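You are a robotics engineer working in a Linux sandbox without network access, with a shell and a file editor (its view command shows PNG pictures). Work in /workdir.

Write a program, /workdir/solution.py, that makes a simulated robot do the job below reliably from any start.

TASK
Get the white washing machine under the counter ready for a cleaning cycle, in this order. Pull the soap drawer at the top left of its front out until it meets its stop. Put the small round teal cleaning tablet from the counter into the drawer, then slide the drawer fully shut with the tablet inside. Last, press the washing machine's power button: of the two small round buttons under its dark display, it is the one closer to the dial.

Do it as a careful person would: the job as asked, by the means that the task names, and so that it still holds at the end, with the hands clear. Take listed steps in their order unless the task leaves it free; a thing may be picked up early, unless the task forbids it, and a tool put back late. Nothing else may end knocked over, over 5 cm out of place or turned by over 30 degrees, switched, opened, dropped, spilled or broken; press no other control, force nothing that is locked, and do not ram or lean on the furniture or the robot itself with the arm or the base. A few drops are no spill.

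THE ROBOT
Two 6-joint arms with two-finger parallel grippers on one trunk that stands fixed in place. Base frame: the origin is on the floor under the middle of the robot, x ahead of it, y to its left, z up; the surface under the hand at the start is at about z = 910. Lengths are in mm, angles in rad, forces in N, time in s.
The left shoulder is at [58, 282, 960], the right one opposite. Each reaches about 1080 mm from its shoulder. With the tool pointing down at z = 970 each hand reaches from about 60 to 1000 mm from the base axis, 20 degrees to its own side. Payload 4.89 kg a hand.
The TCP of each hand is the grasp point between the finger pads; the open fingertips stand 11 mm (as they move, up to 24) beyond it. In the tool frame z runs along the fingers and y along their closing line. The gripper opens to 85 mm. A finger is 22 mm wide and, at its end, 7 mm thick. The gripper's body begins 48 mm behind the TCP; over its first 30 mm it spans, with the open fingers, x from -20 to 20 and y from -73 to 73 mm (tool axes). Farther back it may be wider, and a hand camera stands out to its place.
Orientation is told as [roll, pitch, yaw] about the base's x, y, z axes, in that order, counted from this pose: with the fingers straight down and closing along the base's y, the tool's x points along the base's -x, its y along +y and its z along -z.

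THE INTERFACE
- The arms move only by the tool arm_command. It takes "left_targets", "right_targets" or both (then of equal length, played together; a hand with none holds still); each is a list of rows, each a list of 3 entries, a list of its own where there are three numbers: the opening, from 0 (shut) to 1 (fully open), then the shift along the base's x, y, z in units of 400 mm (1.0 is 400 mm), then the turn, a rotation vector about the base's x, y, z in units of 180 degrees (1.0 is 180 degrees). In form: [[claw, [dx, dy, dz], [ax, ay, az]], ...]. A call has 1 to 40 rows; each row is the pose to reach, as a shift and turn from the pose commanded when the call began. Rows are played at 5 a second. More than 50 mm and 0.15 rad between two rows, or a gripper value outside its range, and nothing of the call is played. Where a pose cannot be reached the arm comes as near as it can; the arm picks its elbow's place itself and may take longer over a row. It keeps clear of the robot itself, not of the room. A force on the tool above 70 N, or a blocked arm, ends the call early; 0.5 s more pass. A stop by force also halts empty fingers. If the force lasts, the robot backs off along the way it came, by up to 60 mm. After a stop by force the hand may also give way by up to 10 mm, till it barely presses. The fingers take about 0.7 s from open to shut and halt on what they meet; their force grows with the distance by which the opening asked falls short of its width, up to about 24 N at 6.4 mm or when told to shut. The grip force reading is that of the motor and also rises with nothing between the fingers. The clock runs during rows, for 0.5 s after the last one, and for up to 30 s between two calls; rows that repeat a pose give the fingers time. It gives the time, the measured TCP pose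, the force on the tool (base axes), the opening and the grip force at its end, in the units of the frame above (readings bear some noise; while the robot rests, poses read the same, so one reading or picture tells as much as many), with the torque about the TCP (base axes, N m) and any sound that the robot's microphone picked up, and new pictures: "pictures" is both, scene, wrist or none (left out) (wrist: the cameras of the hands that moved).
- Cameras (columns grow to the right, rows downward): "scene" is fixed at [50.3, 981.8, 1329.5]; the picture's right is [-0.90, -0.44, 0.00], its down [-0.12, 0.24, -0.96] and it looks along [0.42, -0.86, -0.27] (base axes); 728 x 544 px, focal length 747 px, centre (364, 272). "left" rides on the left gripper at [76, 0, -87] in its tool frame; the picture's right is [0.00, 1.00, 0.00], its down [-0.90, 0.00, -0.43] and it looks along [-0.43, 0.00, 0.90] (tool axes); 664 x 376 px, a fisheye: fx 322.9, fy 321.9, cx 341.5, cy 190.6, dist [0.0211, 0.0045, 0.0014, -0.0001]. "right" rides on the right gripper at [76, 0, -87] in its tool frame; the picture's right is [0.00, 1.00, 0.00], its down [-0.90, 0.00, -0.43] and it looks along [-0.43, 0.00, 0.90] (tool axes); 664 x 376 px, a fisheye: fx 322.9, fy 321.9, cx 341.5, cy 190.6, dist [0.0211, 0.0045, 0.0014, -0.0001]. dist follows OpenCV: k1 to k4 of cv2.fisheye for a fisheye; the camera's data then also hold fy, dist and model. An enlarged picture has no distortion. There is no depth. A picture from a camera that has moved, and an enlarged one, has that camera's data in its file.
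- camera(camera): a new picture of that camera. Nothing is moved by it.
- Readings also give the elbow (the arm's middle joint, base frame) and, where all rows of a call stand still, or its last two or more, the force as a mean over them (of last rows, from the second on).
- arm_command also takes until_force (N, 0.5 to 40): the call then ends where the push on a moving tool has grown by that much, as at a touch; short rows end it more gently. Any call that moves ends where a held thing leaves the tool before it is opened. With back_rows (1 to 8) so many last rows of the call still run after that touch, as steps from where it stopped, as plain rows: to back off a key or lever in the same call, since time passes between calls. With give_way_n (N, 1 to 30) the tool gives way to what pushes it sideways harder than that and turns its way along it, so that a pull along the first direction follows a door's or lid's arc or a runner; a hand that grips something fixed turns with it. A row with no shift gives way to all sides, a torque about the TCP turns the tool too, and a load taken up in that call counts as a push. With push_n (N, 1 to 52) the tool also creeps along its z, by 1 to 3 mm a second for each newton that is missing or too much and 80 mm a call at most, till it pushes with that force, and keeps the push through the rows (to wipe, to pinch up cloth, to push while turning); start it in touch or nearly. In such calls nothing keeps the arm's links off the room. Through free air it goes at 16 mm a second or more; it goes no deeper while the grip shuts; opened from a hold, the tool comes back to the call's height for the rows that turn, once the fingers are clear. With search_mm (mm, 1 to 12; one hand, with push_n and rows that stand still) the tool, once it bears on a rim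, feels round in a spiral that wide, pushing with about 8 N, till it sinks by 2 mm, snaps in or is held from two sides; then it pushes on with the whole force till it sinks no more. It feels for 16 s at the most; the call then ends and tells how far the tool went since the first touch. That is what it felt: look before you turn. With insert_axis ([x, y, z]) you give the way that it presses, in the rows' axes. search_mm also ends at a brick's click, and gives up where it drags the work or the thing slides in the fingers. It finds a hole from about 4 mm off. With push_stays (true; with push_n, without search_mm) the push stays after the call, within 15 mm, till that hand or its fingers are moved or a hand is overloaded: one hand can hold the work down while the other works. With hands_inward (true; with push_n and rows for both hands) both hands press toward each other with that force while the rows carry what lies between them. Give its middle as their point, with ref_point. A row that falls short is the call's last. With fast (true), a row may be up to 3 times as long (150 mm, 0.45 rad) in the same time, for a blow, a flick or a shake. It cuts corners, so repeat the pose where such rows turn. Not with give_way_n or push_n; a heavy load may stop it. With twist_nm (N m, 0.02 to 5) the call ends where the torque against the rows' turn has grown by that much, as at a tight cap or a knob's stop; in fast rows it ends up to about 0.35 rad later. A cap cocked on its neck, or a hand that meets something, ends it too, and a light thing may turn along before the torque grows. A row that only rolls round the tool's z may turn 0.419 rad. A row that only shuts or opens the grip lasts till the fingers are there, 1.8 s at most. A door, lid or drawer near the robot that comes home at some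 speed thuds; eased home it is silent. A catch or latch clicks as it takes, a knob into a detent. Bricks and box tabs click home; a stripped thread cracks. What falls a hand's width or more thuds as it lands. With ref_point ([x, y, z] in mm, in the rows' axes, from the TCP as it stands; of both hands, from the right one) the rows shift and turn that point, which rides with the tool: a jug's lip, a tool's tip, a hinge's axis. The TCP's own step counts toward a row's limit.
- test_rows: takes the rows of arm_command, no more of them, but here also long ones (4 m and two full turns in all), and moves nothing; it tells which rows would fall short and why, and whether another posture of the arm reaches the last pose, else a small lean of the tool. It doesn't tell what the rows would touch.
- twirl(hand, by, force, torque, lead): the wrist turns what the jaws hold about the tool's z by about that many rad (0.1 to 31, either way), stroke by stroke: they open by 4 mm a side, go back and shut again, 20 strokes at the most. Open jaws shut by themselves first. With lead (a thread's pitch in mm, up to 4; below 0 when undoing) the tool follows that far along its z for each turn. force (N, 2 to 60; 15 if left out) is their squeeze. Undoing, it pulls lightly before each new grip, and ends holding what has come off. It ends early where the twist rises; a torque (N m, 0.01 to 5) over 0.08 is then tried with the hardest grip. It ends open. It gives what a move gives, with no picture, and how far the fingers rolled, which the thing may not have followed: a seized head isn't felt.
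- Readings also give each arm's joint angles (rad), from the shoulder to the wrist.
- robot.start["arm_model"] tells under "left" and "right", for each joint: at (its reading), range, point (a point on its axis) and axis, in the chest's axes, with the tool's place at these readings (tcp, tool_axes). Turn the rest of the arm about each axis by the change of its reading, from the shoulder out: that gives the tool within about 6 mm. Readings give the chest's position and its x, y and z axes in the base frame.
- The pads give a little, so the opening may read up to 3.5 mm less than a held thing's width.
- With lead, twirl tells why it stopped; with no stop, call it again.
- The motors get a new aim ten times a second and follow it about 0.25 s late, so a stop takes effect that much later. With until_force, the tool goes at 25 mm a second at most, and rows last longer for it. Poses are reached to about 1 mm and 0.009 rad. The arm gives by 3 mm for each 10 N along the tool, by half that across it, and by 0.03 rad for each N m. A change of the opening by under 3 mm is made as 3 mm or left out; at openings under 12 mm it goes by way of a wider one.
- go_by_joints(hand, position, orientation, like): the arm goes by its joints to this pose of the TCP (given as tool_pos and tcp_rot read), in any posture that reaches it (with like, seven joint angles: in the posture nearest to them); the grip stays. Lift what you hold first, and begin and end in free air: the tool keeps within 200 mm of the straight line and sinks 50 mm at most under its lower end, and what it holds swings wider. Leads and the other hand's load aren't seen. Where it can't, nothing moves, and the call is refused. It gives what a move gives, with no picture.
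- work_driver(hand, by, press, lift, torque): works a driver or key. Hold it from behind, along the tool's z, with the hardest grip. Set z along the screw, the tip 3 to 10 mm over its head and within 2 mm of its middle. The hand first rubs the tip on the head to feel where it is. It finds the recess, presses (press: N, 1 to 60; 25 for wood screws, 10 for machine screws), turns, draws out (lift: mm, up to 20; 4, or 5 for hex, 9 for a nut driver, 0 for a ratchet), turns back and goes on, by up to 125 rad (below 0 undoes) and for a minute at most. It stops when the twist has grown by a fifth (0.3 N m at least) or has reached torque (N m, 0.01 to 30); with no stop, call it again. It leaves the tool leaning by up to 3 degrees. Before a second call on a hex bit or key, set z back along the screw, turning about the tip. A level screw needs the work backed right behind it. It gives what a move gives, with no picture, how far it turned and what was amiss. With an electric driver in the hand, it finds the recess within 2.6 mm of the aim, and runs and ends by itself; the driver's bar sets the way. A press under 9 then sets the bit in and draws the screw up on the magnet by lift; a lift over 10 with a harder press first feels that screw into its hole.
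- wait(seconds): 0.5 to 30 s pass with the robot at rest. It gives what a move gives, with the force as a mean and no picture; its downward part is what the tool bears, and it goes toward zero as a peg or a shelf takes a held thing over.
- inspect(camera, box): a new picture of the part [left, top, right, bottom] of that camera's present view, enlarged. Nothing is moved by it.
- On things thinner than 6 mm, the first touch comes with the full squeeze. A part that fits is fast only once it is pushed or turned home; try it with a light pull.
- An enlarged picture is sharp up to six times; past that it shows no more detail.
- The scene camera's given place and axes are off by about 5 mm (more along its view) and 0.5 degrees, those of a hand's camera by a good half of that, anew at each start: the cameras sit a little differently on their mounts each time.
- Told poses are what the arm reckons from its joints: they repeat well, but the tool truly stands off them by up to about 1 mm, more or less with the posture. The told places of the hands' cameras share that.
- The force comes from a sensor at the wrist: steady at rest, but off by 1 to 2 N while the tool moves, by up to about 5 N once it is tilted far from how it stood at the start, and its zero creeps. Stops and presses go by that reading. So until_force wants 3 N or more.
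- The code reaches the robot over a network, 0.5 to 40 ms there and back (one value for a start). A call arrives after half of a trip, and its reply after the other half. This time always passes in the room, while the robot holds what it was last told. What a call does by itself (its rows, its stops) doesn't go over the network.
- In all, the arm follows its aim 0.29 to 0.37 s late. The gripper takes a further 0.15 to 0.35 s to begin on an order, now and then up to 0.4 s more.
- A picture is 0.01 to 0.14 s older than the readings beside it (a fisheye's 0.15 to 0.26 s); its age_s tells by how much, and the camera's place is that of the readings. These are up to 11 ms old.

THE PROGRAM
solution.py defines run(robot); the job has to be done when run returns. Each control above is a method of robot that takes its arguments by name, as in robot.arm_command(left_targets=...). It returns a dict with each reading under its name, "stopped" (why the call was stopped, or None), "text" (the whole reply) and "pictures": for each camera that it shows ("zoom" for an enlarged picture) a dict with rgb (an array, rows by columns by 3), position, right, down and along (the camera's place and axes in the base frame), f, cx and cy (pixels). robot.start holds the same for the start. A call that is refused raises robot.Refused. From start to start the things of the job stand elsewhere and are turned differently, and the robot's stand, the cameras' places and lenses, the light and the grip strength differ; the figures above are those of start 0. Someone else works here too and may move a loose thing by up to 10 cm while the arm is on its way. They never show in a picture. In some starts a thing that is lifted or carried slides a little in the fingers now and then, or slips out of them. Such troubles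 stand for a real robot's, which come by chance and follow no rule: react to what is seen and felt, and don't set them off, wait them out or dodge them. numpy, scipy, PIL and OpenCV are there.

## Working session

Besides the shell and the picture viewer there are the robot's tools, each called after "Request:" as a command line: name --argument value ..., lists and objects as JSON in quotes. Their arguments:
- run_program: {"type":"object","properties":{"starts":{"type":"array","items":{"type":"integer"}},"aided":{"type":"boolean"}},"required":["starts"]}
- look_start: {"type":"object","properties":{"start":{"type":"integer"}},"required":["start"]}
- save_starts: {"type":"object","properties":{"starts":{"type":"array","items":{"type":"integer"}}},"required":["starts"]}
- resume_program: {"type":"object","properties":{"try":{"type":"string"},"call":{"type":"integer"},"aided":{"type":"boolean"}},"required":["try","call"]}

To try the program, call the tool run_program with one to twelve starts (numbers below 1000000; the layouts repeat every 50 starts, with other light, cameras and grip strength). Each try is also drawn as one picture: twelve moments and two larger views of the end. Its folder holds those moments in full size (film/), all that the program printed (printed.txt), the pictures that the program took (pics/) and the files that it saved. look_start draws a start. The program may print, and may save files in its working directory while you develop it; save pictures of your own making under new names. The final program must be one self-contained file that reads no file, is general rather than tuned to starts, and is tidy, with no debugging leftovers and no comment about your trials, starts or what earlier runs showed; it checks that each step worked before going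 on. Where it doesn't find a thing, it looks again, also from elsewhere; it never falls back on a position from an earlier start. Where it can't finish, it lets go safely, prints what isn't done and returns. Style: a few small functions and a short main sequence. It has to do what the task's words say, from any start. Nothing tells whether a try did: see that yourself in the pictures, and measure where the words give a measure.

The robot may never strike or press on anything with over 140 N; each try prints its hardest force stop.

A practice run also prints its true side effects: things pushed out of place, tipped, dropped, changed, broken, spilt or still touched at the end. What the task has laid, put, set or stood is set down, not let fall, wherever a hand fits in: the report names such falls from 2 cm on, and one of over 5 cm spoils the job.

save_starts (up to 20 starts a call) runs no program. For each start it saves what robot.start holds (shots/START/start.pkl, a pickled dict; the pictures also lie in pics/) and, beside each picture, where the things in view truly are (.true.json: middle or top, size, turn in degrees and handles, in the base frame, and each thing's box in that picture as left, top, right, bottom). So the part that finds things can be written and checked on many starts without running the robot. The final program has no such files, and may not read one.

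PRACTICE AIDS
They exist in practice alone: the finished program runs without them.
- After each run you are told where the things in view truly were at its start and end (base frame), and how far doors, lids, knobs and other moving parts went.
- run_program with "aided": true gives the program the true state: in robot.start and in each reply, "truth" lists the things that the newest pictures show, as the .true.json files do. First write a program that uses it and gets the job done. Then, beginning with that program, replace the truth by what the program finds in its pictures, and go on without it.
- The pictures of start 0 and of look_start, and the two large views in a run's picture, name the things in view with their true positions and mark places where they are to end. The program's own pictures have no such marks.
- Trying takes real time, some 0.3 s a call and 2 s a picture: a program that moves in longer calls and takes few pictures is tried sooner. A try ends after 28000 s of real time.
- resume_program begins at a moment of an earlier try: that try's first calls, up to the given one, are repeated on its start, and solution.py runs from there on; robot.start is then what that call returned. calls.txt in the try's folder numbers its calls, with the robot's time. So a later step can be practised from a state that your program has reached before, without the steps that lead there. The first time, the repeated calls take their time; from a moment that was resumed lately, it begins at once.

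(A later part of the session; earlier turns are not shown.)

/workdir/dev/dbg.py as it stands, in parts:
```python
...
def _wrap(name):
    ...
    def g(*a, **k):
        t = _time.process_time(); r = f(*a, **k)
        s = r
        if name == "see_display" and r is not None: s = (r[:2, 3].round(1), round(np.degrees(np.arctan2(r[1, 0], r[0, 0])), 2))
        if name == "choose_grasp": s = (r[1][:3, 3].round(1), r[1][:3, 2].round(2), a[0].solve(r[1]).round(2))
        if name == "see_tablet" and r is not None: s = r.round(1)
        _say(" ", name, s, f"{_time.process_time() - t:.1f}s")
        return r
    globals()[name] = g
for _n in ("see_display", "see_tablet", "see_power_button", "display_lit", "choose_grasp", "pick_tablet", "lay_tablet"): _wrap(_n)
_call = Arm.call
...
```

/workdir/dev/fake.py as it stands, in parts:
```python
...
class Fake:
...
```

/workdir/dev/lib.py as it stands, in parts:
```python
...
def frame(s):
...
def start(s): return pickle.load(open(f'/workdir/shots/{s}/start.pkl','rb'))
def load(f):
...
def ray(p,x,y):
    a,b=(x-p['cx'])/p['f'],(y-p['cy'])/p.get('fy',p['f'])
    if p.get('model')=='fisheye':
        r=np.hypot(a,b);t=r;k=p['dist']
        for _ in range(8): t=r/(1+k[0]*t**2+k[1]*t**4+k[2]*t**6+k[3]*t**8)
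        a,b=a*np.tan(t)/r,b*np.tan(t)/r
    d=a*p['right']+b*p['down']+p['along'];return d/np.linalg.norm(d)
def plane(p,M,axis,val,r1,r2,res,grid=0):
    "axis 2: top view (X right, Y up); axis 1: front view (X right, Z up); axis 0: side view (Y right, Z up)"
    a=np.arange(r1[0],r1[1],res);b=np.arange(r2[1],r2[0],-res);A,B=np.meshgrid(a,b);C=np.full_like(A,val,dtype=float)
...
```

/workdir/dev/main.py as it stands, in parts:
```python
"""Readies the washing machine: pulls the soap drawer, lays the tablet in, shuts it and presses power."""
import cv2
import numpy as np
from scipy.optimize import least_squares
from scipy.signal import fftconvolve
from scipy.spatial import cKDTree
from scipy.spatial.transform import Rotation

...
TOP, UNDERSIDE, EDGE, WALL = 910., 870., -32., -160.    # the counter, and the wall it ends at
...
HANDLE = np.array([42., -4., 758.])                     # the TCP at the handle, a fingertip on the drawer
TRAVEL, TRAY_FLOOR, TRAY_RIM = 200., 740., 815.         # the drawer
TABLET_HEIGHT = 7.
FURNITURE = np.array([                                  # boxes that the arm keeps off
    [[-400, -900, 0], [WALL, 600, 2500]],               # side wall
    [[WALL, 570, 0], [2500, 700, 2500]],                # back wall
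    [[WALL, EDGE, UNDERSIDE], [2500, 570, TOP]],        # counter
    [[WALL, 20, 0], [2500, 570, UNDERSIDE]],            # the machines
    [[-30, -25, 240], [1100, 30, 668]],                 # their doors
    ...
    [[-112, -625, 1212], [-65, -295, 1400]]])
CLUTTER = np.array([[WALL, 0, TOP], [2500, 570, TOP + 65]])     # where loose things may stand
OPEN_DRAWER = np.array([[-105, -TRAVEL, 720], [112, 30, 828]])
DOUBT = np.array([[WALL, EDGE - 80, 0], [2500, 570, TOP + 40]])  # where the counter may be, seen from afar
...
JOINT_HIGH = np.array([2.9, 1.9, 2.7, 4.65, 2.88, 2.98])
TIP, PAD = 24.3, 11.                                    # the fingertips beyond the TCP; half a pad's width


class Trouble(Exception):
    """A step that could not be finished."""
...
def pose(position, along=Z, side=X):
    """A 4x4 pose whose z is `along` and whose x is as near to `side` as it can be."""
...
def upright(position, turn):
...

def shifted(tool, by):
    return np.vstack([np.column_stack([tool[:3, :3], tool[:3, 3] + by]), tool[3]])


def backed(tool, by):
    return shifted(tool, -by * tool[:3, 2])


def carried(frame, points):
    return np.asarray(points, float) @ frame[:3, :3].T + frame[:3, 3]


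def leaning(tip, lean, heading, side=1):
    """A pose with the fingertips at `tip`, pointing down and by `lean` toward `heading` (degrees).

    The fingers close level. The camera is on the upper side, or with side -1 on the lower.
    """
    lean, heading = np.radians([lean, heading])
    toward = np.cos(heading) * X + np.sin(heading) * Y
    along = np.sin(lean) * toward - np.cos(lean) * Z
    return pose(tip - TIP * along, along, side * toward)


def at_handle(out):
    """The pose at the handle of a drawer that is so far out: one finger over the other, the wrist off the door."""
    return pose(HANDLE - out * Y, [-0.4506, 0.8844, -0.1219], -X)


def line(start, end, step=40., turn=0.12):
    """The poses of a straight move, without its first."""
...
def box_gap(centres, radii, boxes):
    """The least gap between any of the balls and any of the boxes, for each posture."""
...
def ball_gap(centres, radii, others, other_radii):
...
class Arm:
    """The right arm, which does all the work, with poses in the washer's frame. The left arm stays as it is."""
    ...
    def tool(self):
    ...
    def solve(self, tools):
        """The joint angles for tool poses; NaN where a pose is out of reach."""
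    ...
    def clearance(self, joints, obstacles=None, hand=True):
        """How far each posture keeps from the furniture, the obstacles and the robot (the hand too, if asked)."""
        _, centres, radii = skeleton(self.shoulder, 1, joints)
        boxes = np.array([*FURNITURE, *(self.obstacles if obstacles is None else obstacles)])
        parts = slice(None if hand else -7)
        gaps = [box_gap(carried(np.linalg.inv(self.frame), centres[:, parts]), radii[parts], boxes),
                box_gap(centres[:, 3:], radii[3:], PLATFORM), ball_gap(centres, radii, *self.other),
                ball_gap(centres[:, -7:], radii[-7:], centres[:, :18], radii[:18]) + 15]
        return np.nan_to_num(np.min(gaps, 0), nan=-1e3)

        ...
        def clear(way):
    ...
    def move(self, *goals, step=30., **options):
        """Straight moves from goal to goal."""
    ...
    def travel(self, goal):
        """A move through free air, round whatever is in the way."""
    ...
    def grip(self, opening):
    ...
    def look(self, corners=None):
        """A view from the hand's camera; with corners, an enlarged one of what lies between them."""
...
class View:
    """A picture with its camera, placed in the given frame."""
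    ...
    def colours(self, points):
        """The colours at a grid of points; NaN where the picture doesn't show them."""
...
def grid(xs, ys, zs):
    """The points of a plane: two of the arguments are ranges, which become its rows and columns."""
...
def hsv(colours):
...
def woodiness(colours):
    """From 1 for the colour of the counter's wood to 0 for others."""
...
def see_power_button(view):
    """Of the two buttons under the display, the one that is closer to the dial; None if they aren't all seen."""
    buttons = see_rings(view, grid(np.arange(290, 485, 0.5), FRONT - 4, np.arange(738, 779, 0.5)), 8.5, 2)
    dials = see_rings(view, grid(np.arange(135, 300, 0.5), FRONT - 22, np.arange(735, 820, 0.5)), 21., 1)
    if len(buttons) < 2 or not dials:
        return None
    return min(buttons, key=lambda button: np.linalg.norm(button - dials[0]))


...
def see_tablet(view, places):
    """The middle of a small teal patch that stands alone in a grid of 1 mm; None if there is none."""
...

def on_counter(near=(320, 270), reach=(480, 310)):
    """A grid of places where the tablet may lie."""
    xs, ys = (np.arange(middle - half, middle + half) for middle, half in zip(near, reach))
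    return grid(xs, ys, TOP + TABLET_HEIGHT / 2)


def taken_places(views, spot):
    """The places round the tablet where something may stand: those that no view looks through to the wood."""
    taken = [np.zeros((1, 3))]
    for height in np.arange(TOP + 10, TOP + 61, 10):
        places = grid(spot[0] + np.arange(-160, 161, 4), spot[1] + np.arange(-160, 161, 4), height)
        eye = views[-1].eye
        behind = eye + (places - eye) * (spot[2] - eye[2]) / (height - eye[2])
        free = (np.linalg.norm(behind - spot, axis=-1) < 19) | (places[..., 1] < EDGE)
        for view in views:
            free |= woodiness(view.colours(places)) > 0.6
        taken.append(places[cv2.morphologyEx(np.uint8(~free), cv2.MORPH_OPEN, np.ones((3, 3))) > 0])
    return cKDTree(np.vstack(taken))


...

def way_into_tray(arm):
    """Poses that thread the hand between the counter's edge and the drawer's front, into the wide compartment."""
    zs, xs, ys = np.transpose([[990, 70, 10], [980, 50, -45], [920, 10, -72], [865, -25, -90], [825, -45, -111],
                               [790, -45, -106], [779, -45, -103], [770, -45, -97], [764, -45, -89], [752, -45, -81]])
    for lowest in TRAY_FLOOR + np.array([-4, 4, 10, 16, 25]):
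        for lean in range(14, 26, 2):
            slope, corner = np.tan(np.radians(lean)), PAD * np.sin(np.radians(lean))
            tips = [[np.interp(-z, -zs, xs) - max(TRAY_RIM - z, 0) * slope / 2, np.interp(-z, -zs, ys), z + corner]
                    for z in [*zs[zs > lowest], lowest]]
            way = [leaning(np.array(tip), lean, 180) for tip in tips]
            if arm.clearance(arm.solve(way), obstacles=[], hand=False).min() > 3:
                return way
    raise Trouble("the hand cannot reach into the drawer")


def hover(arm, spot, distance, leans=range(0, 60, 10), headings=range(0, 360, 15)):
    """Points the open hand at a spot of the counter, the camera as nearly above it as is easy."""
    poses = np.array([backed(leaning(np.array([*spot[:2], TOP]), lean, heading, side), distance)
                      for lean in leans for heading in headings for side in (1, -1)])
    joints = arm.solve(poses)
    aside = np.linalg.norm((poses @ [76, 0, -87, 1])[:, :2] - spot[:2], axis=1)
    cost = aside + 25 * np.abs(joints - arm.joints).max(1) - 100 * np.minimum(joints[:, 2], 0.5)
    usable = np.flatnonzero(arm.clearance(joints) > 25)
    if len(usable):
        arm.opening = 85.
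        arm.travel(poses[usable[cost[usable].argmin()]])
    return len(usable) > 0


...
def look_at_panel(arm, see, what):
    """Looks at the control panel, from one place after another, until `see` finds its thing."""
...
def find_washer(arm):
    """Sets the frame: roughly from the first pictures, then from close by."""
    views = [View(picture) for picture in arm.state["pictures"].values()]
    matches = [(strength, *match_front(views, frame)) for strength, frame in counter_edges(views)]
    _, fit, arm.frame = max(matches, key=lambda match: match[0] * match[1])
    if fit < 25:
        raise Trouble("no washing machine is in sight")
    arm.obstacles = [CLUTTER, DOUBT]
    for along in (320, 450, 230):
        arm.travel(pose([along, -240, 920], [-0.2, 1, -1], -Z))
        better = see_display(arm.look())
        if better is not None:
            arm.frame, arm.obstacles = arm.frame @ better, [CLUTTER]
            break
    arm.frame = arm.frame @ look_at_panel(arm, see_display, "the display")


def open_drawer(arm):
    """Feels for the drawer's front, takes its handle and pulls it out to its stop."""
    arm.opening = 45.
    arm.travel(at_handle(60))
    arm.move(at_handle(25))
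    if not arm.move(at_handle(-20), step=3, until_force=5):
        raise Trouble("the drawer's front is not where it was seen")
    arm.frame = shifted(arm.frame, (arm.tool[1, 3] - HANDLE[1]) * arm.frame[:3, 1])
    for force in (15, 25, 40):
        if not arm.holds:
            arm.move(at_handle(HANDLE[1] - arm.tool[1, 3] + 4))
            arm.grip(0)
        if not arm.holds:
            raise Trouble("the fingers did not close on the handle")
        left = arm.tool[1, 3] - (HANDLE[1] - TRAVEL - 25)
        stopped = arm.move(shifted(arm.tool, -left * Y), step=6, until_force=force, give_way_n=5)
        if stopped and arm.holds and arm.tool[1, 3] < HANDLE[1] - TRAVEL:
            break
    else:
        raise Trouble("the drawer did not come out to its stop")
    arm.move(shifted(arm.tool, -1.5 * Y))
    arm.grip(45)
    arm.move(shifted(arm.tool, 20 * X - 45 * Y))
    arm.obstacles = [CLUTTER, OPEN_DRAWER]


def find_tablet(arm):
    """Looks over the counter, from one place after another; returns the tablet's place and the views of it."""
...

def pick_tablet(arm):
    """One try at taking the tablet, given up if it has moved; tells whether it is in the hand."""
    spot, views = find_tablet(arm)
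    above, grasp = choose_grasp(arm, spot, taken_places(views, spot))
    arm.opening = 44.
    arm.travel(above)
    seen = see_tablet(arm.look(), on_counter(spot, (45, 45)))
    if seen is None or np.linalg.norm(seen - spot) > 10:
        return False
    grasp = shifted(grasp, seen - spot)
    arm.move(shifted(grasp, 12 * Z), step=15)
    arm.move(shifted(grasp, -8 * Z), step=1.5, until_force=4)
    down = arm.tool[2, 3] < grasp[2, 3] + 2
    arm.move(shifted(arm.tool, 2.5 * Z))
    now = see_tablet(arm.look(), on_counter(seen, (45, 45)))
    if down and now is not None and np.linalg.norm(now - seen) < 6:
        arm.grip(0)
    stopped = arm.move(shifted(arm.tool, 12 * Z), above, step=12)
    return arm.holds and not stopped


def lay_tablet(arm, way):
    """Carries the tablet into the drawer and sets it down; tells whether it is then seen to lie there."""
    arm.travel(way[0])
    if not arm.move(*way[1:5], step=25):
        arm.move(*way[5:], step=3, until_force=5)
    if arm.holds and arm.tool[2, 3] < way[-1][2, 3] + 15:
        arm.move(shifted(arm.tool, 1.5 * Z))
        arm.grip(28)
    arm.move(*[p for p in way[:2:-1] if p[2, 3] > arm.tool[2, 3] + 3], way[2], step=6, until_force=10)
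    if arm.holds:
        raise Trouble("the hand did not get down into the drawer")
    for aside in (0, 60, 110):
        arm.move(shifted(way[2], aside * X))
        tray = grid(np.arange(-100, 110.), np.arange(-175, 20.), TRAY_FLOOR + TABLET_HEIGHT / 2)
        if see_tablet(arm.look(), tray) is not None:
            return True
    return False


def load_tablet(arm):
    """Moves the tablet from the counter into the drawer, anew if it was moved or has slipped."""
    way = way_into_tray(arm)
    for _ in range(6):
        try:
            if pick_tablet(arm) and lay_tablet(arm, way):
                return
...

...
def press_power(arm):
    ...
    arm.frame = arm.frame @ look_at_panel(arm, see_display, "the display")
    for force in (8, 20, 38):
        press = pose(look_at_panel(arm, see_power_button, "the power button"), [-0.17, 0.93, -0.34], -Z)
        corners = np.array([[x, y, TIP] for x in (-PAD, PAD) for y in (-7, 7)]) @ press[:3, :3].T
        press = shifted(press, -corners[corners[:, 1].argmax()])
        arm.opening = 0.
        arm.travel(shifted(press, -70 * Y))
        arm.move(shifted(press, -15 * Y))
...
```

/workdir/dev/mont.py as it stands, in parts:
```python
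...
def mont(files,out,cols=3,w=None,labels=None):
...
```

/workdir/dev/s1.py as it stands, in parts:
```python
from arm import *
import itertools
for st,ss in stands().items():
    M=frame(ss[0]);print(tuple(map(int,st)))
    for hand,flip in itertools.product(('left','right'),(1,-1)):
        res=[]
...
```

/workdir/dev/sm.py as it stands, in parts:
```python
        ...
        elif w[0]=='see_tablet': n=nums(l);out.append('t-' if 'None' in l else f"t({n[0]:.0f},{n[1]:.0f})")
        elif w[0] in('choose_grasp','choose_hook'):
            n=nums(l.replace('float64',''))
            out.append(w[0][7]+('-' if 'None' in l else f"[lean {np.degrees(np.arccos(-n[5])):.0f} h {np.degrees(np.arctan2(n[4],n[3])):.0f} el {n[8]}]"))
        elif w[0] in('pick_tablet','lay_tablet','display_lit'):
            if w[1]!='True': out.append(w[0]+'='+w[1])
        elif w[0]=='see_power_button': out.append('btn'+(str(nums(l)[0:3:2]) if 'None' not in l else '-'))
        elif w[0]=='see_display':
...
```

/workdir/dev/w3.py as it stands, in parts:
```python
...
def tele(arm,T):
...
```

```bash
cd /workdir/dev; cp main.py main_v1.py; python3 - <<'E'
import re
s=open('main.py').read()
def rep(a,b,n=1):
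    global s
    assert s.count(a)==n,(a,s.count(a))
    s=s.replace(a,b)
def between(a,b,new):
    global s
    i=s.index(a);j=s.index(b,i);s=s[:i]+new+s[j:]
rep('''from scipy.optimize import least_squares
from scipy.signal import fftconvolve
from scipy.spatial import cKDTree
''','''from scipy.ndimage import distance_transform_edt, map_coordinates
from scipy.optimize import least_squares
from scipy.signal import fftconvolve
from scipy.sparse.csgraph import dijkstra
''')
rep('''TABLET_HEIGHT = 7.
''','''BUTTON_HEIGHT, TABLET_HEIGHT = 760., 7.
''')
rep('''CLUTTER = np.array([[WALL, 0, TOP], [2500, 570, TOP + 65]])     # where loose things may stand
''','''CLUTTER = np.array([[WALL, 0, TOP], [280, 570, TOP + 65]])      # where loose things may stand
''')
rep('''TIP, PAD = 24.3, 11.                                    # the fingertips beyond the TCP; half a pad's width
''','''TIP, PAD = 24.3, np.array([11., 7.])                    # the shut fingertips: beyond the TCP; half their size
SPREAD = 38.                                            # the opening with which the tablet is taken
''')
between('def shifted(','def carried(','''def shifted(tool, by):
    return tool + (np.asarray(by) @ np.eye(3, 4))[..., None] * [0, 0, 0, 1]


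def backed(tool, by):
    return shifted(tool, -by * tool[:3, 2])


''')
between('def leaning(','def at_handle(','''def leaning(tip, lean, heading, roll=0):
    """A pose with the fingertips at `tip`, pointing down and by `lean` toward `heading` (degrees).

    With no roll, the fingers close level and the camera is on the upper side.
    """
    lean, heading, roll = np.radians([lean, heading, roll])
    toward = np.cos(heading) * X + np.sin(heading) * Y
    along = np.sin(lean) * toward - np.cos(lean) * Z
    return pose(tip - TIP * along, along, toward) @ upright([0, 0, 0], roll)


def edge_at(tool, place, toward):
    """Shifts a pose so that the part of the shut fingertips that is foremost along `toward` comes to `place`."""
    corner = np.sign((toward @ tool[:3, :2]).round(3)) * PAD
    return shifted(tool, place - carried(tool, [*corner, TIP]))


''')
rep('ball_gap(centres[:, -7:], radii[-7:], centres[:, :18], radii[:18]) + 15]','3 * (ball_gap(centres[:, -7:], radii[-7:], centres[:, :18], radii[:18]) - 30)]')
between('def taken_places(','def way_into_tray(','''def map_room(views, spot):
    """A function that tells how far points are from the things round the tablet; below 0 inside them.

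    Something may stand wherever no view looks through to the wood, but not on the flannel's side.
    """
    corner, layers = np.array([WALL - 21, EDGE - 10, TOP + 1]), []
    for height in np.arange(TOP + 1, TOP + 100, 3):
        places = grid(np.arange(corner[0], 520, 3), np.arange(corner[1], 500, 3), height)
        x, y, eye = places[..., 0], places[..., 1], views[-1].eye
        behind = eye + (places - eye) * (spot[2] - eye[2]) / (height - eye[2])
        free = (np.linalg.norm(behind - spot, axis=-1) < 17) | (height > TOP + 62)
        free |= (y < 0) & (x > WALL) | (x > CLUTTER[1, 0] - 10) & (y < 300)
        for view in views:
            free |= woodiness(view.colours(places)) > 0.6
        layers.append(cv2.morphologyEx(np.uint8(free), cv2.MORPH_CLOSE, np.ones((3, 3))) > 0)
    free = np.stack(layers, -1)
    gaps = 3 * np.where(free, distance_transform_edt(free) - 0.5, 0.5 - distance_transform_edt(~free))
    return lambda points: map_coordinates(gaps, np.moveaxis(points - corner, -1, 0) / 3, order=1, mode="nearest")


# Planning

def hand_outline(opening):
    """Points on the gripper and its camera, in the tool's frame."""
    backs, half = np.arange(0, 121, 5.), opening / 2
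    spans = np.interp(backs, [0, 30, 51, 96, 120], [half + 7, half + 9, half + 31, 67, 38])
    widths = np.interp(backs, [30, 44, 90, 120], [11, 20, 20, 38])
    fingers = [[x * width, y * span, TIP - back] for back, *sizes in zip(backs, spans, widths)
               for width, span in ((11, sizes[0]), (sizes[1], 0.6 * sizes[0])) for x in (-1, 1) for y in (-1, 1)]
    return np.array(fingers + [[x, y, z] for x in (-30, 30, 60, 95) for y in (-25, 0, 25) for z in (-80, -115)])


def raised(tool):
    """The pose from which the hand comes down along its fingers, from above all the loose things."""
    return shifted(backed(tool, -110 / tool[2, 2]), 8 * Z)


def best_way(arm, ways, opening, room, least):
    """The roomiest and most upright of the ways (lists of poses); None if none leaves the hand `least` mm."""
    outline, best = hand_outline(opening), (-np.inf, None)
    for way in ways:
        if np.isnan(arm.solve(way)).any():
            continue
        poses = np.vstack([line(a, b, 12) for a, b in zip(way, way[1:])])
        joints, points = arm.solve(poses), np.vstack([carried(tool, outline) for tool in poses])
        gap, lean = room(points).min(), np.degrees(np.arccos(np.clip(-way[0][2, 2], -1, 1)))
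        merit = (min(gap, 20) + 15 * min(joints[:, 2].min(), 0.4) - 0.5 * abs(joints[0, 5] - 2)
                 - lean * (0.3 if way[0][2, 0] >= 0 else 0.45))
        if (gap > least and merit > best[0] and box_gap(points, 0, FURNITURE[FURNITURE[:, 1, 2] > TOP]) > 5
                and arm.clearance(joints, hand=False).min() > 0 and arm.clearance(joints[0])[0] > 0):
            best = merit, way
    return best[1]


def plan_grasp(arm, spot, room):
    """The way down to a grasp of the tablet, with the pads' lowest part across its middle; None if there is none."""
    ways = []
    for lean, heading, roll in itertools.product((0, 8, 16, 24, 30, 36, 42, 48), range(0, 360, 10), (0, 180)):
        short = np.interp(lean, [0, 8, 45], [0, 10, 0]) * upright([0, 0, 0], np.radians(heading))[:3, 0]
        grasp = edge_at(leaning(spot, lean, heading, roll), [*spot[:2], TOP + 1] - short, -Z)
        ways.append([raised(grasp), grasp])
    return best_way(arm, ways, SPREAD, room, 4)


def plan_slide(arm, spot, room):
    """The way on which a fingertip slides the tablet to a place where it can be grasped; None if there is none."""
    presses = [edge_at(leaning(spot, *angles), spot + TABLET_HEIGHT / 2 * Z, -Z)
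               for angles in itertools.product((0, 12, 24, 33, 42, 48), range(0, 360, 10), range(0, 360, 90))]
    shoulder = carried(np.linalg.inv(arm.frame), arm.shoulder)
    ends = spot + grid(*[np.arange(-120, 121, 20)] * 2, 0).reshape(-1, 3)
    passing = room(np.linspace(spot, ends, 20)[2:])
    cost = (0.5 * np.linalg.norm(ends - shoulder, axis=1) + 0.3 * np.linalg.norm(ends - spot, axis=1)
            - np.minimum(passing[-1], 60))
    usable = (passing.min(0) > 10) & (ends[:, 1] > EDGE + 35) & (np.linalg.norm(ends - spot, axis=1) > 30)
    ends = ends[usable][cost[usable].argsort()][:12]
    for least in (4, -5):
        for end in ends:
            ways = [[raised(press), press, *shifted(np.array([press, raised(press)]), end - spot)] for press in presses]
            way = best_way(arm, ways, 0, room, least)
            if way and (least < 0 or plan_grasp(arm, end, room)):
                return way
    return None


def plan_carry(arm, goal, room):
    """Poses that lead to `goal` over the bare counter, so that a slipping tablet falls into no cup or tub."""
    stops = shifted(goal, grid(np.arange(-40, 361, 40), np.arange(20, 381, 40), TOP + 120).reshape(-1, 3) - goal[:3, 3])
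    stops = np.array([goal, arm.tool, *stops[arm.clearance(arm.solve(stops)) > 32]])
    places = stops[:, :3, 3] * [1, 1, 0] + (TOP + 55) * Z
    risks = np.clip(30 - room(np.linspace(places[:, None], places, 25)), 0, 30).mean(0)
    costs = np.linalg.norm(places[:, None] - places, axis=-1) * (1 + risks / 3) + 50
    following, path = dijkstra(costs, indices=0, return_predecessors=True)[1], [1]
    while path[-1]:
        path.append(following[path[-1]])
    return stops[path[1:]]


''')
rep('import cv2\n','import itertools\n\nimport cv2\n')
rep('PAD * np.sin(np.radians(lean))','PAD[0] * np.sin(np.radians(lean))')
rep('''lean, heading, side), distance)
                      for lean in leans for heading in headings for side in (1, -1)])''','''*angles), distance)
                      for angles in itertools.product(leans, headings, (0, 180))])''')
rep('''        raise Trouble("the drawer did not come out to its stop")
''','''        raise Trouble("the drawer did not come out to its stop")
    askew = (arm.tool[0, 3] - HANDLE[0]) / TRAVEL      # the runner tells the frame's turn better than the pictures
    arm.frame = arm.frame @ upright(HANDLE, askew) @ upright(-HANDLE, 0)
''')
between('def pick_tablet(','def lay_tablet(','''def come_down(arm, way, spot):
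    """Goes down a way to the tablet until the fingertips touch; returns the rest of it, None if the tablet moved."""
    arm.travel(way[0])
    seen = see_tablet(arm.look(), on_counter(spot, (45, 45)))
    if seen is None or np.linalg.norm(seen - spot) > 10:
        return None
    way = shifted(np.array(way), seen - spot)
    arm.move(backed(way[1], 12), step=12, until_force=8)
    arm.move(shifted(way[1], 3 * Z), shifted(way[1], -8 * Z), step=1.5, until_force=4)
    return shifted(way[1:], (arm.tool[2, 3] - way[1][2, 3]) * Z)


def slide_tablet(arm, spot, room):
    """Slides a tablet that is hemmed in or too far off into the open, under a fingertip."""
    way = plan_slide(arm, spot, room)
    if way is None:
        raise Trouble("the fingers have no room at the tablet")
    arm.opening = 0.
    rest = come_down(arm, way, spot)
    if rest is not None:
        arm.move(*shifted(rest[:2], -1.5 * Z), step=5)
        arm.move(shifted(rest[1], 6 * Z), way[-1], step=12)


def pick_tablet(arm, spot, room):
    """One try at taking the tablet, given up if it has moved; tells whether it is in the hand."""
    way = plan_grasp(arm, spot, room)
    if way is None:
        return slide_tablet(arm, spot, room)
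    arm.opening = SPREAD
    rest = come_down(arm, way, spot)
    if rest is None:
        return False
    arm.move(shifted(rest[0], 2.5 * Z))
    seen = see_tablet(arm.look(), on_counter(spot, (45, 45)))
    planned = spot + (rest[0] - way[1])[:3, 3]
    if seen is not None and np.linalg.norm((seen - planned)[:2]) < 6 and planned[2] < spot[2] + 2:
        arm.grip(0)
    return not arm.move(shifted(arm.tool, 4 * Z), way[0], step=12) and arm.holds


''')
rep('''def lay_tablet(arm, way):''','''def lay_tablet(arm, way, room):''')
rep('''    arm.travel(way[0])
    if not arm.move(*way[1:5], step=25):''','''    for stop in plan_carry(arm, way[0], room):
        arm.travel(stop)
    if not arm.move(*way[1:5], step=25):''')
rep('arm.tool[2, 3] < way[-1][2, 3] + 15:','arm.tool[2, 3] < TRAY_FLOOR + TIP + 30:')
rep('''    for _ in range(6):
        try:
            if pick_tablet(arm) and lay_tablet(arm, way):''','''    for _ in range(8):
        try:
            spot, views = find_tablet(arm)
            room = map_room(views, spot)
            if pick_tablet(arm, spot, room) and lay_tablet(arm, way, room):''')
between('''    arm.frame = arm.frame @ look_at_panel(arm, see_display, "the display")
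    for force in (8, 20, 38):''','''        arm.opening = 0.
        arm.travel(shifted(press''','''    for force in (8, 20, 38):
        button = look_at_panel(arm, see_power_button, "the power button")
        press = edge_at(pose(button, [-0.17, 0.93, -0.34], -Z), [*button[:2], BUTTON_HEIGHT + 1], Y)
''')
rep('np.arange(738, 779, 0.5)','np.arange(734, 785, 0.5)')
open('main.py','w').write(s)
E
python3 -c "
import json,glob
for f in glob.glob('../shots/13/pics/*.true.json'):
    for t in json.load(open(f))['things']:
        if 'tub' in t['name'] or 'pod' in t['name']: print(t['name'],t['size'])" | sort -u
cat > w5.py <<'E'
import sys,re,time;from main import *;import main,lib,fake,w3
for run,ia,ib in [('015_start138','020','022'),('016_start211','020','022'),('016_start243','020','022'),('016_start230','038','043'),('016_start223','020','022'),('016_start214','020','022')]:
    s=int(re.search(r'start(\d+)',run)[1]);F=lib.frame(s)
    vs=[View(lib.load(f'../runs/{run}/pics/{i}_right.png'),F) for i in (ia,ib)]
    spot=see_tablet(vs[1],on_counter());t=time.time();room=map_room(vs,spot);t1=time.time()
    arm=Arm(fake.Fake(s%50));arm.frame=F;arm.obstacles=[CLUTTER,OPEN_DRAWER]
    def show(w,o):
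        if w is None: return None
        P=np.vstack([carried(t,hand_outline(o)) for a,b in zip(w,w[1:]) for t in line(a,b,5)]);z=w[1][:3,2]
        return f"lean {np.degrees(np.arccos(-z[2])):.0f} h {np.degrees(np.arctan2(z[1],z[0])):.0f} x {w[1][:3,0].round(1)} gap {room(P).min():.1f} J {arm.solve(w[1])[0].round(2)} by {(w[-1]-w[0])[:2,3].round() if len(w)>2 else ''}"
    g=plan_grasp(arm,spot,room);t2=time.time();print(s,spot.round(),'grasp',show(g,SPREAD),round(t1-t,1),round(t2-t1,1))
    if g is None:
        w=plan_slide(arm,spot,room);print('   slide',show(w,0),round(time.time()-t2,1))
        if w is None: continue
        g=plan_grasp(arm,spot+(w[-1]-w[0])[:3,3],room);print('   then',show(g,SPREAD))
    if g is not None:
        w3.tele(arm,g[0]);print('   carry',plan_carry(arm,way_into_tray(arm)[0],room)[:,:2,3].round().tolist())
E
python3 w5.py
```

```text
138 [ 81. 296. 914.] grasp None 0.4 0.2
   slide lean 42 h 160 x [0.3 0.9 0. ] gap 4.9 J [-0.07  1.23  0.44  2.35  1.24 -1.96] by [120. -40.] 1.8
   then lean 16 h 180 x [-1.   0.   0.3] gap 36.2 J [-0.11  1.06  0.55  1.79  1.35  2.27] by 
   carry [[80.0, 60.0], [78.0, 10.0]]
211 [ 60. 292. 914.] grasp None 0.5 0.2
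   slide lean 42 h 180 x [0. 1. 0.] gap 7.8 J [-0.15  1.23  0.42  2.14  1.   -2.36] by [ 120. -120.] 0.6
   then lean 0 h 0 x [-0.9 -0.5  0. ] gap 22.2 J [-0.01  0.97  0.67  1.63  1.57  1.82] by 
   carry [[80.0, 60.0], [76.0, 10.0]]
243 [ 15. 312. 914.] grasp lean 36 h -170 x [-0.8 -0.1  0.6] gap 6.0 J [-0.13  1.26  0.29  1.87  1.02  2.15] by  0.3 0.2
   carry [[120.0, 220.0], [160.0, 180.0], [80.0, 60.0], [76.0, 10.0]]
230 [  4. 140. 914.] grasp None 0.4 0.2
   slide lean 42 h 170 x [0.2 1.  0. ] gap 5.2 J [ 0.05  1.28  0.34  2.27  1.2  -2.01] by [120. -40.] 1.0
   then lean 16 h 180 x [-1.   0.   0.3] gap 35.5 J [0.04 1.04 0.59 1.84 1.38 2.41] by 
   carry [[80.0, 10.0]]
223 [210. 317. 914.] grasp lean 8 h 180 x [-1.   0.   0.1] gap 16.0 J [-0.19  0.89  0.84  1.8   1.46  2.17] by  0.4 0.4
   carry [[80.0, 60.0], [76.0, 10.0]]
214 [ 34. 171. 914.] grasp lean 36 h 90 x [0.  0.8 0.6] gap 15.7 J [ 0.23  1.29  0.23  1.88  2.1  -2.22] by  0.4 0.3
   carry [[76.0, 10.0]]
```

```bash
cd /workdir/dev; python3 - <<'E'
s=open('main.py').read()
def rep(a,b,n=1):
    global s
    assert s.count(a)==n,(a,s.count(a))
    s=s.replace(a,b)
rep('''    arm.move(backed(way[1], 12), step=12, until_force=8)
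    arm.move(shifted(way[1], 3 * Z), shifted(way[1], -8 * Z), step=1.5, until_force=4)
''','''    if not arm.move(backed(way[1], 12), step=12, until_force=8):
        arm.move(shifted(way[1], 3 * Z), shifted(way[1], -8 * Z), step=1.5, until_force=4)
    if arm.tool[2, 3] > way[1][2, 3] + 6:
        arm.move(way[0], step=12)
        return None
''')
rep('''returns the rest of it, None if the tablet moved."""''','''returns the rest of it, None if it failed."""''')
rep('''def pick_tablet(arm, spot, room):''','''def pick_tablet(arm, spot, way):''')
rep('''    way = plan_grasp(arm, spot, room)
    if way is None:
        return slide_tablet(arm, spot, room)
''','')
rep('''    planned = spot + (rest[0] - way[1])[:3, 3]
    if seen is not None and np.linalg.norm((seen - planned)[:2]) < 6 and planned[2] < spot[2] + 2:''','''    if seen is not None and np.linalg.norm((seen - spot)[:2] - (rest[0] - way[1])[:2, 3]) < 6:''')
rep('''            if pick_tablet(arm, spot, room) and lay_tablet(arm, way, room):''','''            down = plan_grasp(arm, spot, room)
            if down is None:
                slide_tablet(arm, spot, room)
            elif pick_tablet(arm, spot, down) and lay_tablet(arm, way, room):''')
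rep('np.linspace(places[:, None], places, 25))','np.linspace(places[:, None], places, 41)[1::2])')
open('main.py','w').write(s)
d=open('dbg.py').read()
d=d.replace('''        if name == "choose_grasp": s = (r[1][:3, 3].round(1), r[1][:3, 2].round(2), a[0].solve(r[1]).round(2))''','''        if name in ("plan_grasp", "plan_slide") and r is not None: s = (r[1][:3, 3].round(1), r[1][:3, 2].round(2), a[0].solve(r[1]).round(2), (r[-1] - r[0])[:2, 3].round())
        if name == "plan_carry": s = r[:, :2, 3].round().tolist()''').replace('"choose_grasp", "pick','"plan_grasp", "plan_slide", "plan_carry", "pick')
open('dbg.py','w').write(d)
m=open('sm.py').read()
m=m.replace("('choose_grasp','choose_hook')","('plan_grasp','plan_slide')").replace("w[0][7]+","w[0][5]+").replace("        elif w[0]=='see_power_button'","        elif w[0]=='plan_carry': out.append('via'+str(l.count('[')-2))\n        elif w[0]=='see_power_button'")
open('sm.py','w').write(m)
E
cat > w6.py <<'E'
import sys,glob,re;from main import *;import lib
def fits(view,places,var):
    wood = view.rgb[woodiness(view.rgb) > 0.9]
    balance = [1, 0.75, 0.47] / np.median(wood, 0) if len(wood) > 2000 else 1
    hue, saturation, _ = hsv(view.colours(places) * balance)
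    green = (hue > 110) & (hue < 200) & (saturation > 0.22)
    teal = green * (np.clip(1.2 - np.abs(hue - 175) / 25, 0, 1) if var==0 else np.clip(1.7 - np.abs(hue - 176) / 12, 0, 1))
    apart = np.hypot(*np.mgrid[-26:27, -26:27])
    disc, ring = apart < 8, np.abs(apart - 23) < 3
    return fftconvolve(teal, disc / disc.sum(), "same") - fftconvolve(green * 1., ring / ring.sum(), "same"),hue,green
for d in sorted(glob.glob('../runs/01[0156]*')):
  s=int(re.search(r'start(\d+)',d)[1]);o=[]
  for f in sorted(glob.glob(d+'/pics/*right.png'))[1:]:
    p=lib.load(f);v=View(p,lib.frame(s))
    if v.eye[2]<1150: continue
    P=on_counter();r=[]
    for var in (0,1):
        F,h,g=fits(v,P,var);i=np.unravel_index(F.argmax(),F.shape);a=F.max();F[np.linalg.norm(P-P[i],axis=-1)<40]=0;r.append(f"{a:.2f}/{F.max():.2f}")
    o.append(' '.join(r)+f" h{np.median(h[i[0]-4:i[0]+5,i[1]-4:i[1]+5]):.0f},{np.median(h[g]):.0f}")
  print(s,*o[:3],sep=' | ')
E
python3 w6.py
```

```text
0 | 1.00/0.33 1.00/0.34 h177,158 | 1.00/0.21 1.00/0.05 h173,154
50 | 0.98/0.32 1.00/0.35 h179,160 | 1.00/0.19 1.00/0.10 h172,151
88 | 0.45/0.40 0.48/0.43 h166,160
100 | 1.00/0.08 1.00/0.00 h171,146 | 0.98/0.14 1.00/0.07 h170,146 | 1.00/0.10 1.00/0.00 h173,146
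138 | 1.00/0.19 1.00/0.00 h171,149 | 1.00/0.14 1.00/0.03 h172,149
211 | 1.00/0.20 1.00/0.00 h173,148 | 1.00/0.08 1.00/0.04 h174,147
214 | 1.00/0.27 1.00/0.00 h172,143 | 1.00/0.25 1.00/0.00 h172,146 | 1.00/0.43 1.00/0.43 h176,150
222 | 1.00/0.10 1.00/0.00 h173,148 | 1.00/0.61 1.00/0.62 h175,155
223 | 1.00/0.15 1.00/0.00 h175,148 | 1.00/0.11 1.00/0.00 h176,147
230 | 1.00/0.29 1.00/0.02 h173,150 | 1.00/0.31 1.00/0.09 h174,147 | 1.00/0.33 1.00/0.14 h174,152
231 | 1.00/0.53 1.00/0.41 h176,146 | 1.00/0.25 1.00/0.08 h175,148 | 1.00/0.34 1.00/0.14 h173,146
243 | 1.00/0.15 1.00/0.00 h171,149 | 1.00/0.13 1.00/0.00 h171,147
290 | 1.00/0.39 1.00/0.36 h177,152 | 1.00/0.00 1.00/0.00 h173,173
```

```bash
cd /workdir/dev; cat > w7.py <<'E'
import sys,glob,re;from main import *;import lib,mont
exec(open('w6.py').read().split('for d in')[0].split('\n',1)[1])
ims=[];labs=[]
for d in sorted(glob.glob('../runs/01[0156]*')):
  s=int(re.search(r'start(\d+)',d)[1])
  for f in sorted(glob.glob(d+'/pics/*right.png'))[1:]:
    p=lib.load(f);v=View(p,lib.frame(s))
    if v.eye[2]<1100: continue
    P=on_counter();F,h,g=fits(v,P,1);C=v.colours(P)
    for k in range(2):
        i=np.unravel_index(F.argmax(),F.shape);a=F.max();F[np.linalg.norm(P-P[i],axis=-1)<40]=0
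        if 0.33<a<0.97:
            im=np.pad(np.nan_to_num(C),((60,60),(60,60),(0,0)))[i[0]:i[0]+120,i[1]:i[1]+120]
            H=hsv(im[56:65,56:65]);ims.append(cv2.resize(np.uint8(im[...,::-1]**.7*255),(180,180)));labs.append(f"{s} {a:.2f} s{np.median(H[1]):.2f} v{np.median(H[2]):.2f}")
        elif a>=0.97 and len(ims)<3 and s in(100,223):
            im=np.pad(np.nan_to_num(C),((60,60),(60,60),(0,0)))[i[0]:i[0]+120,i[1]:i[1]+120]
            H=hsv(im[56:65,56:65]);print(np.median(H[1]),np.median(H[2]))
mont.mont(ims[:14],'m1.png',7,labels=labs)
E
python3 w7.py
```

```text
(no output)
```

View /workdir/dev/m1.png

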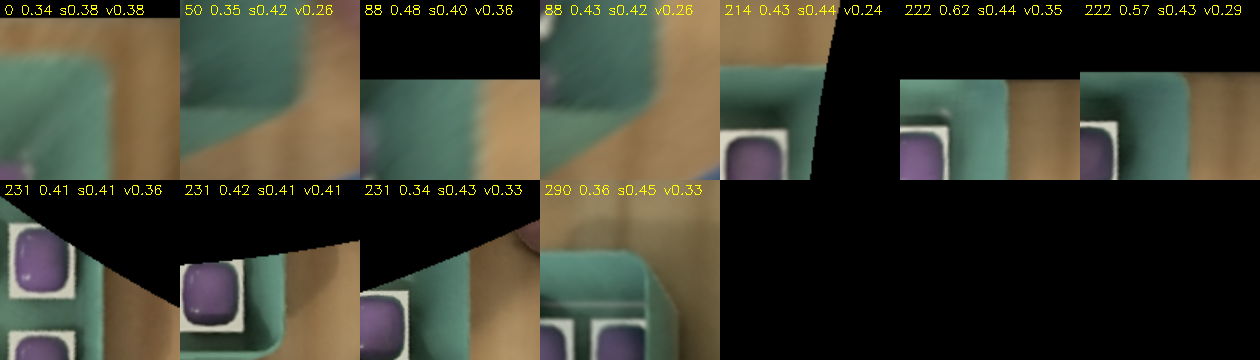

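```bash
cd /workdir/dev; python3 - <<'E'
s=open('main.py').read()
def between(a,b,new):
    global s
    i=s.index(a);j=s.index(b,i);s=s[:i]+new+s[j:]
between('    hue, saturation, _ = hsv(view.colours(places) * balance)','def on_counter(','''    hue, saturation, value = hsv(view.colours(places) * balance)
    green = (hue > 110) & (hue < 200) & (saturation > 0.22)
    teal, other = green * np.clip(1.8 - np.abs(hue - 176) / 13, 0, 1), 1. * (~green & (value > 0))
    apart = np.hypot(*np.mgrid[-26:27, -26:27])
    disc, ring = apart < 8, np.abs(apart - 23) < 3
    fit = fftconvolve(teal, disc / disc.sum(), "same") * fftconvolve(other, ring / ring.sum(), "same")
    if fit.max() < 0.6:
        return None
    middle = places[np.unravel_index(fit.argmax(), fit.shape)]
    for _ in range(3):
        middle = np.average(places, (0, 1), teal * (np.linalg.norm(places - middle, axis=-1) < 17))
    return middle


''')
s=s.replace("middle = np.average(places, (0, 1), teal * (np.linalg.norm(places - middle, axis=-1) < 17))","weights = teal * (np.linalg.norm(places - middle, axis=-1) < 17)\n        middle = np.tensordot(weights, places, 2) / weights.sum()")
s=s.replace("def on_counter(near=(320, 270), reach=(480, 310)):","def on_counter(near=(300, 260), reach=(490, 320)):")
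open('main.py','w').write(s)
E
cat > w8.py <<'E'
import sys,glob,re;from main import *;import lib,main
rec=[]
_f=main.fftconvolve
def f(*a): r=_f(*a);rec.append(r);return r
main.fftconvolve=f
T=[];Fa=[]
for d in sorted(glob.glob('../runs/0'+sys.argv[1]+'*')):
  s=int(re.search(r'start(\d+)',d)[1])
  for fn in sorted(glob.glob(d+'/pics/*right.png'))[1:]:
    v=View(lib.load(fn),lib.frame(s))
    if v.eye[2]<990: continue
    P=on_counter();see_tablet(v,P);F=rec[-1]*rec[-2];rec.clear()
    for k in range(2):
        i=np.unravel_index(F.argmax(),F.shape);a=F.max();F[np.linalg.norm(P-P[i],axis=-1)<40]=0
        if 0.4<a<0.9: print(fn[8:],k,round(a,2),P[i][:2],v.eye.round())
        T.append(a)
print(np.histogram(T,np.arange(0,1.11,.1))[0])
E
python3 w8.py '1[0156]'; cat main.py dbg.py > ../solution.py
```

```text
010_start0/pics/018_right.png 1 0.49 [-116.  310.] [ 334.  -60. 1254.]
011_start50/pics/019_right.png 1 0.45 [ 32. 352.] [ 301. -227. 1198.]
011_start88/pics/018_right.png 0 0.46 [-40. 251.] [ 300. -227. 1198.]
011_start88/pics/018_right.png 1 0.42 [-65. 196.] [ 300. -227. 1198.]
015_start100/pics/042_right.png 1 0.43 [ 93. 342.] [  -2.  -26. 1116.]
015_start100/pics/047_right.png 1 0.53 [ 64. 213.] [-1.000e+00 -2.400e+01  1.021e+03]
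016_start222/pics/024_right.png 1 0.57 [-156.  210.] [ -25.   -2. 1192.]
016_start222/pics/026_right.png 1 0.56 [-150.  220.] [ -64.   -8. 1149.]
016_start230/pics/038_right.png 1 0.45 [-32. 294.] [ 162.  187. 1252.]
016_start230/pics/043_right.png 1 0.47 [-82. 310.] [  76.  120. 1192.]
016_start231/pics/020_right.png 1 0.48 [ 43. 327.] [ 153.  256. 1266.]
016_start231/pics/030_right.png 1 0.41 [-115.  335.] [ 219.  227. 1010.]
016_start231/pics/036_right.png 1 0.47 [ 51. 338.] [ 124.  218. 1200.]
016_start231/pics/043_right.png 0 0.89 [153. 219.] [  74.  206. 1020.]
016_start290/pics/021_right.png 0 0.9 [256. -11.] [ 141.  244. 1266.]
016_start290/pics/021_right.png 1 0.55 [-86.  79.] [ 141.  244. 1266.]
016_start290/pics/044_right.png 0 0.6 [41. 15.] [ -41.  -72. 1049.]
[29 11 11  8 10  5  0  0  2 45  7]
```

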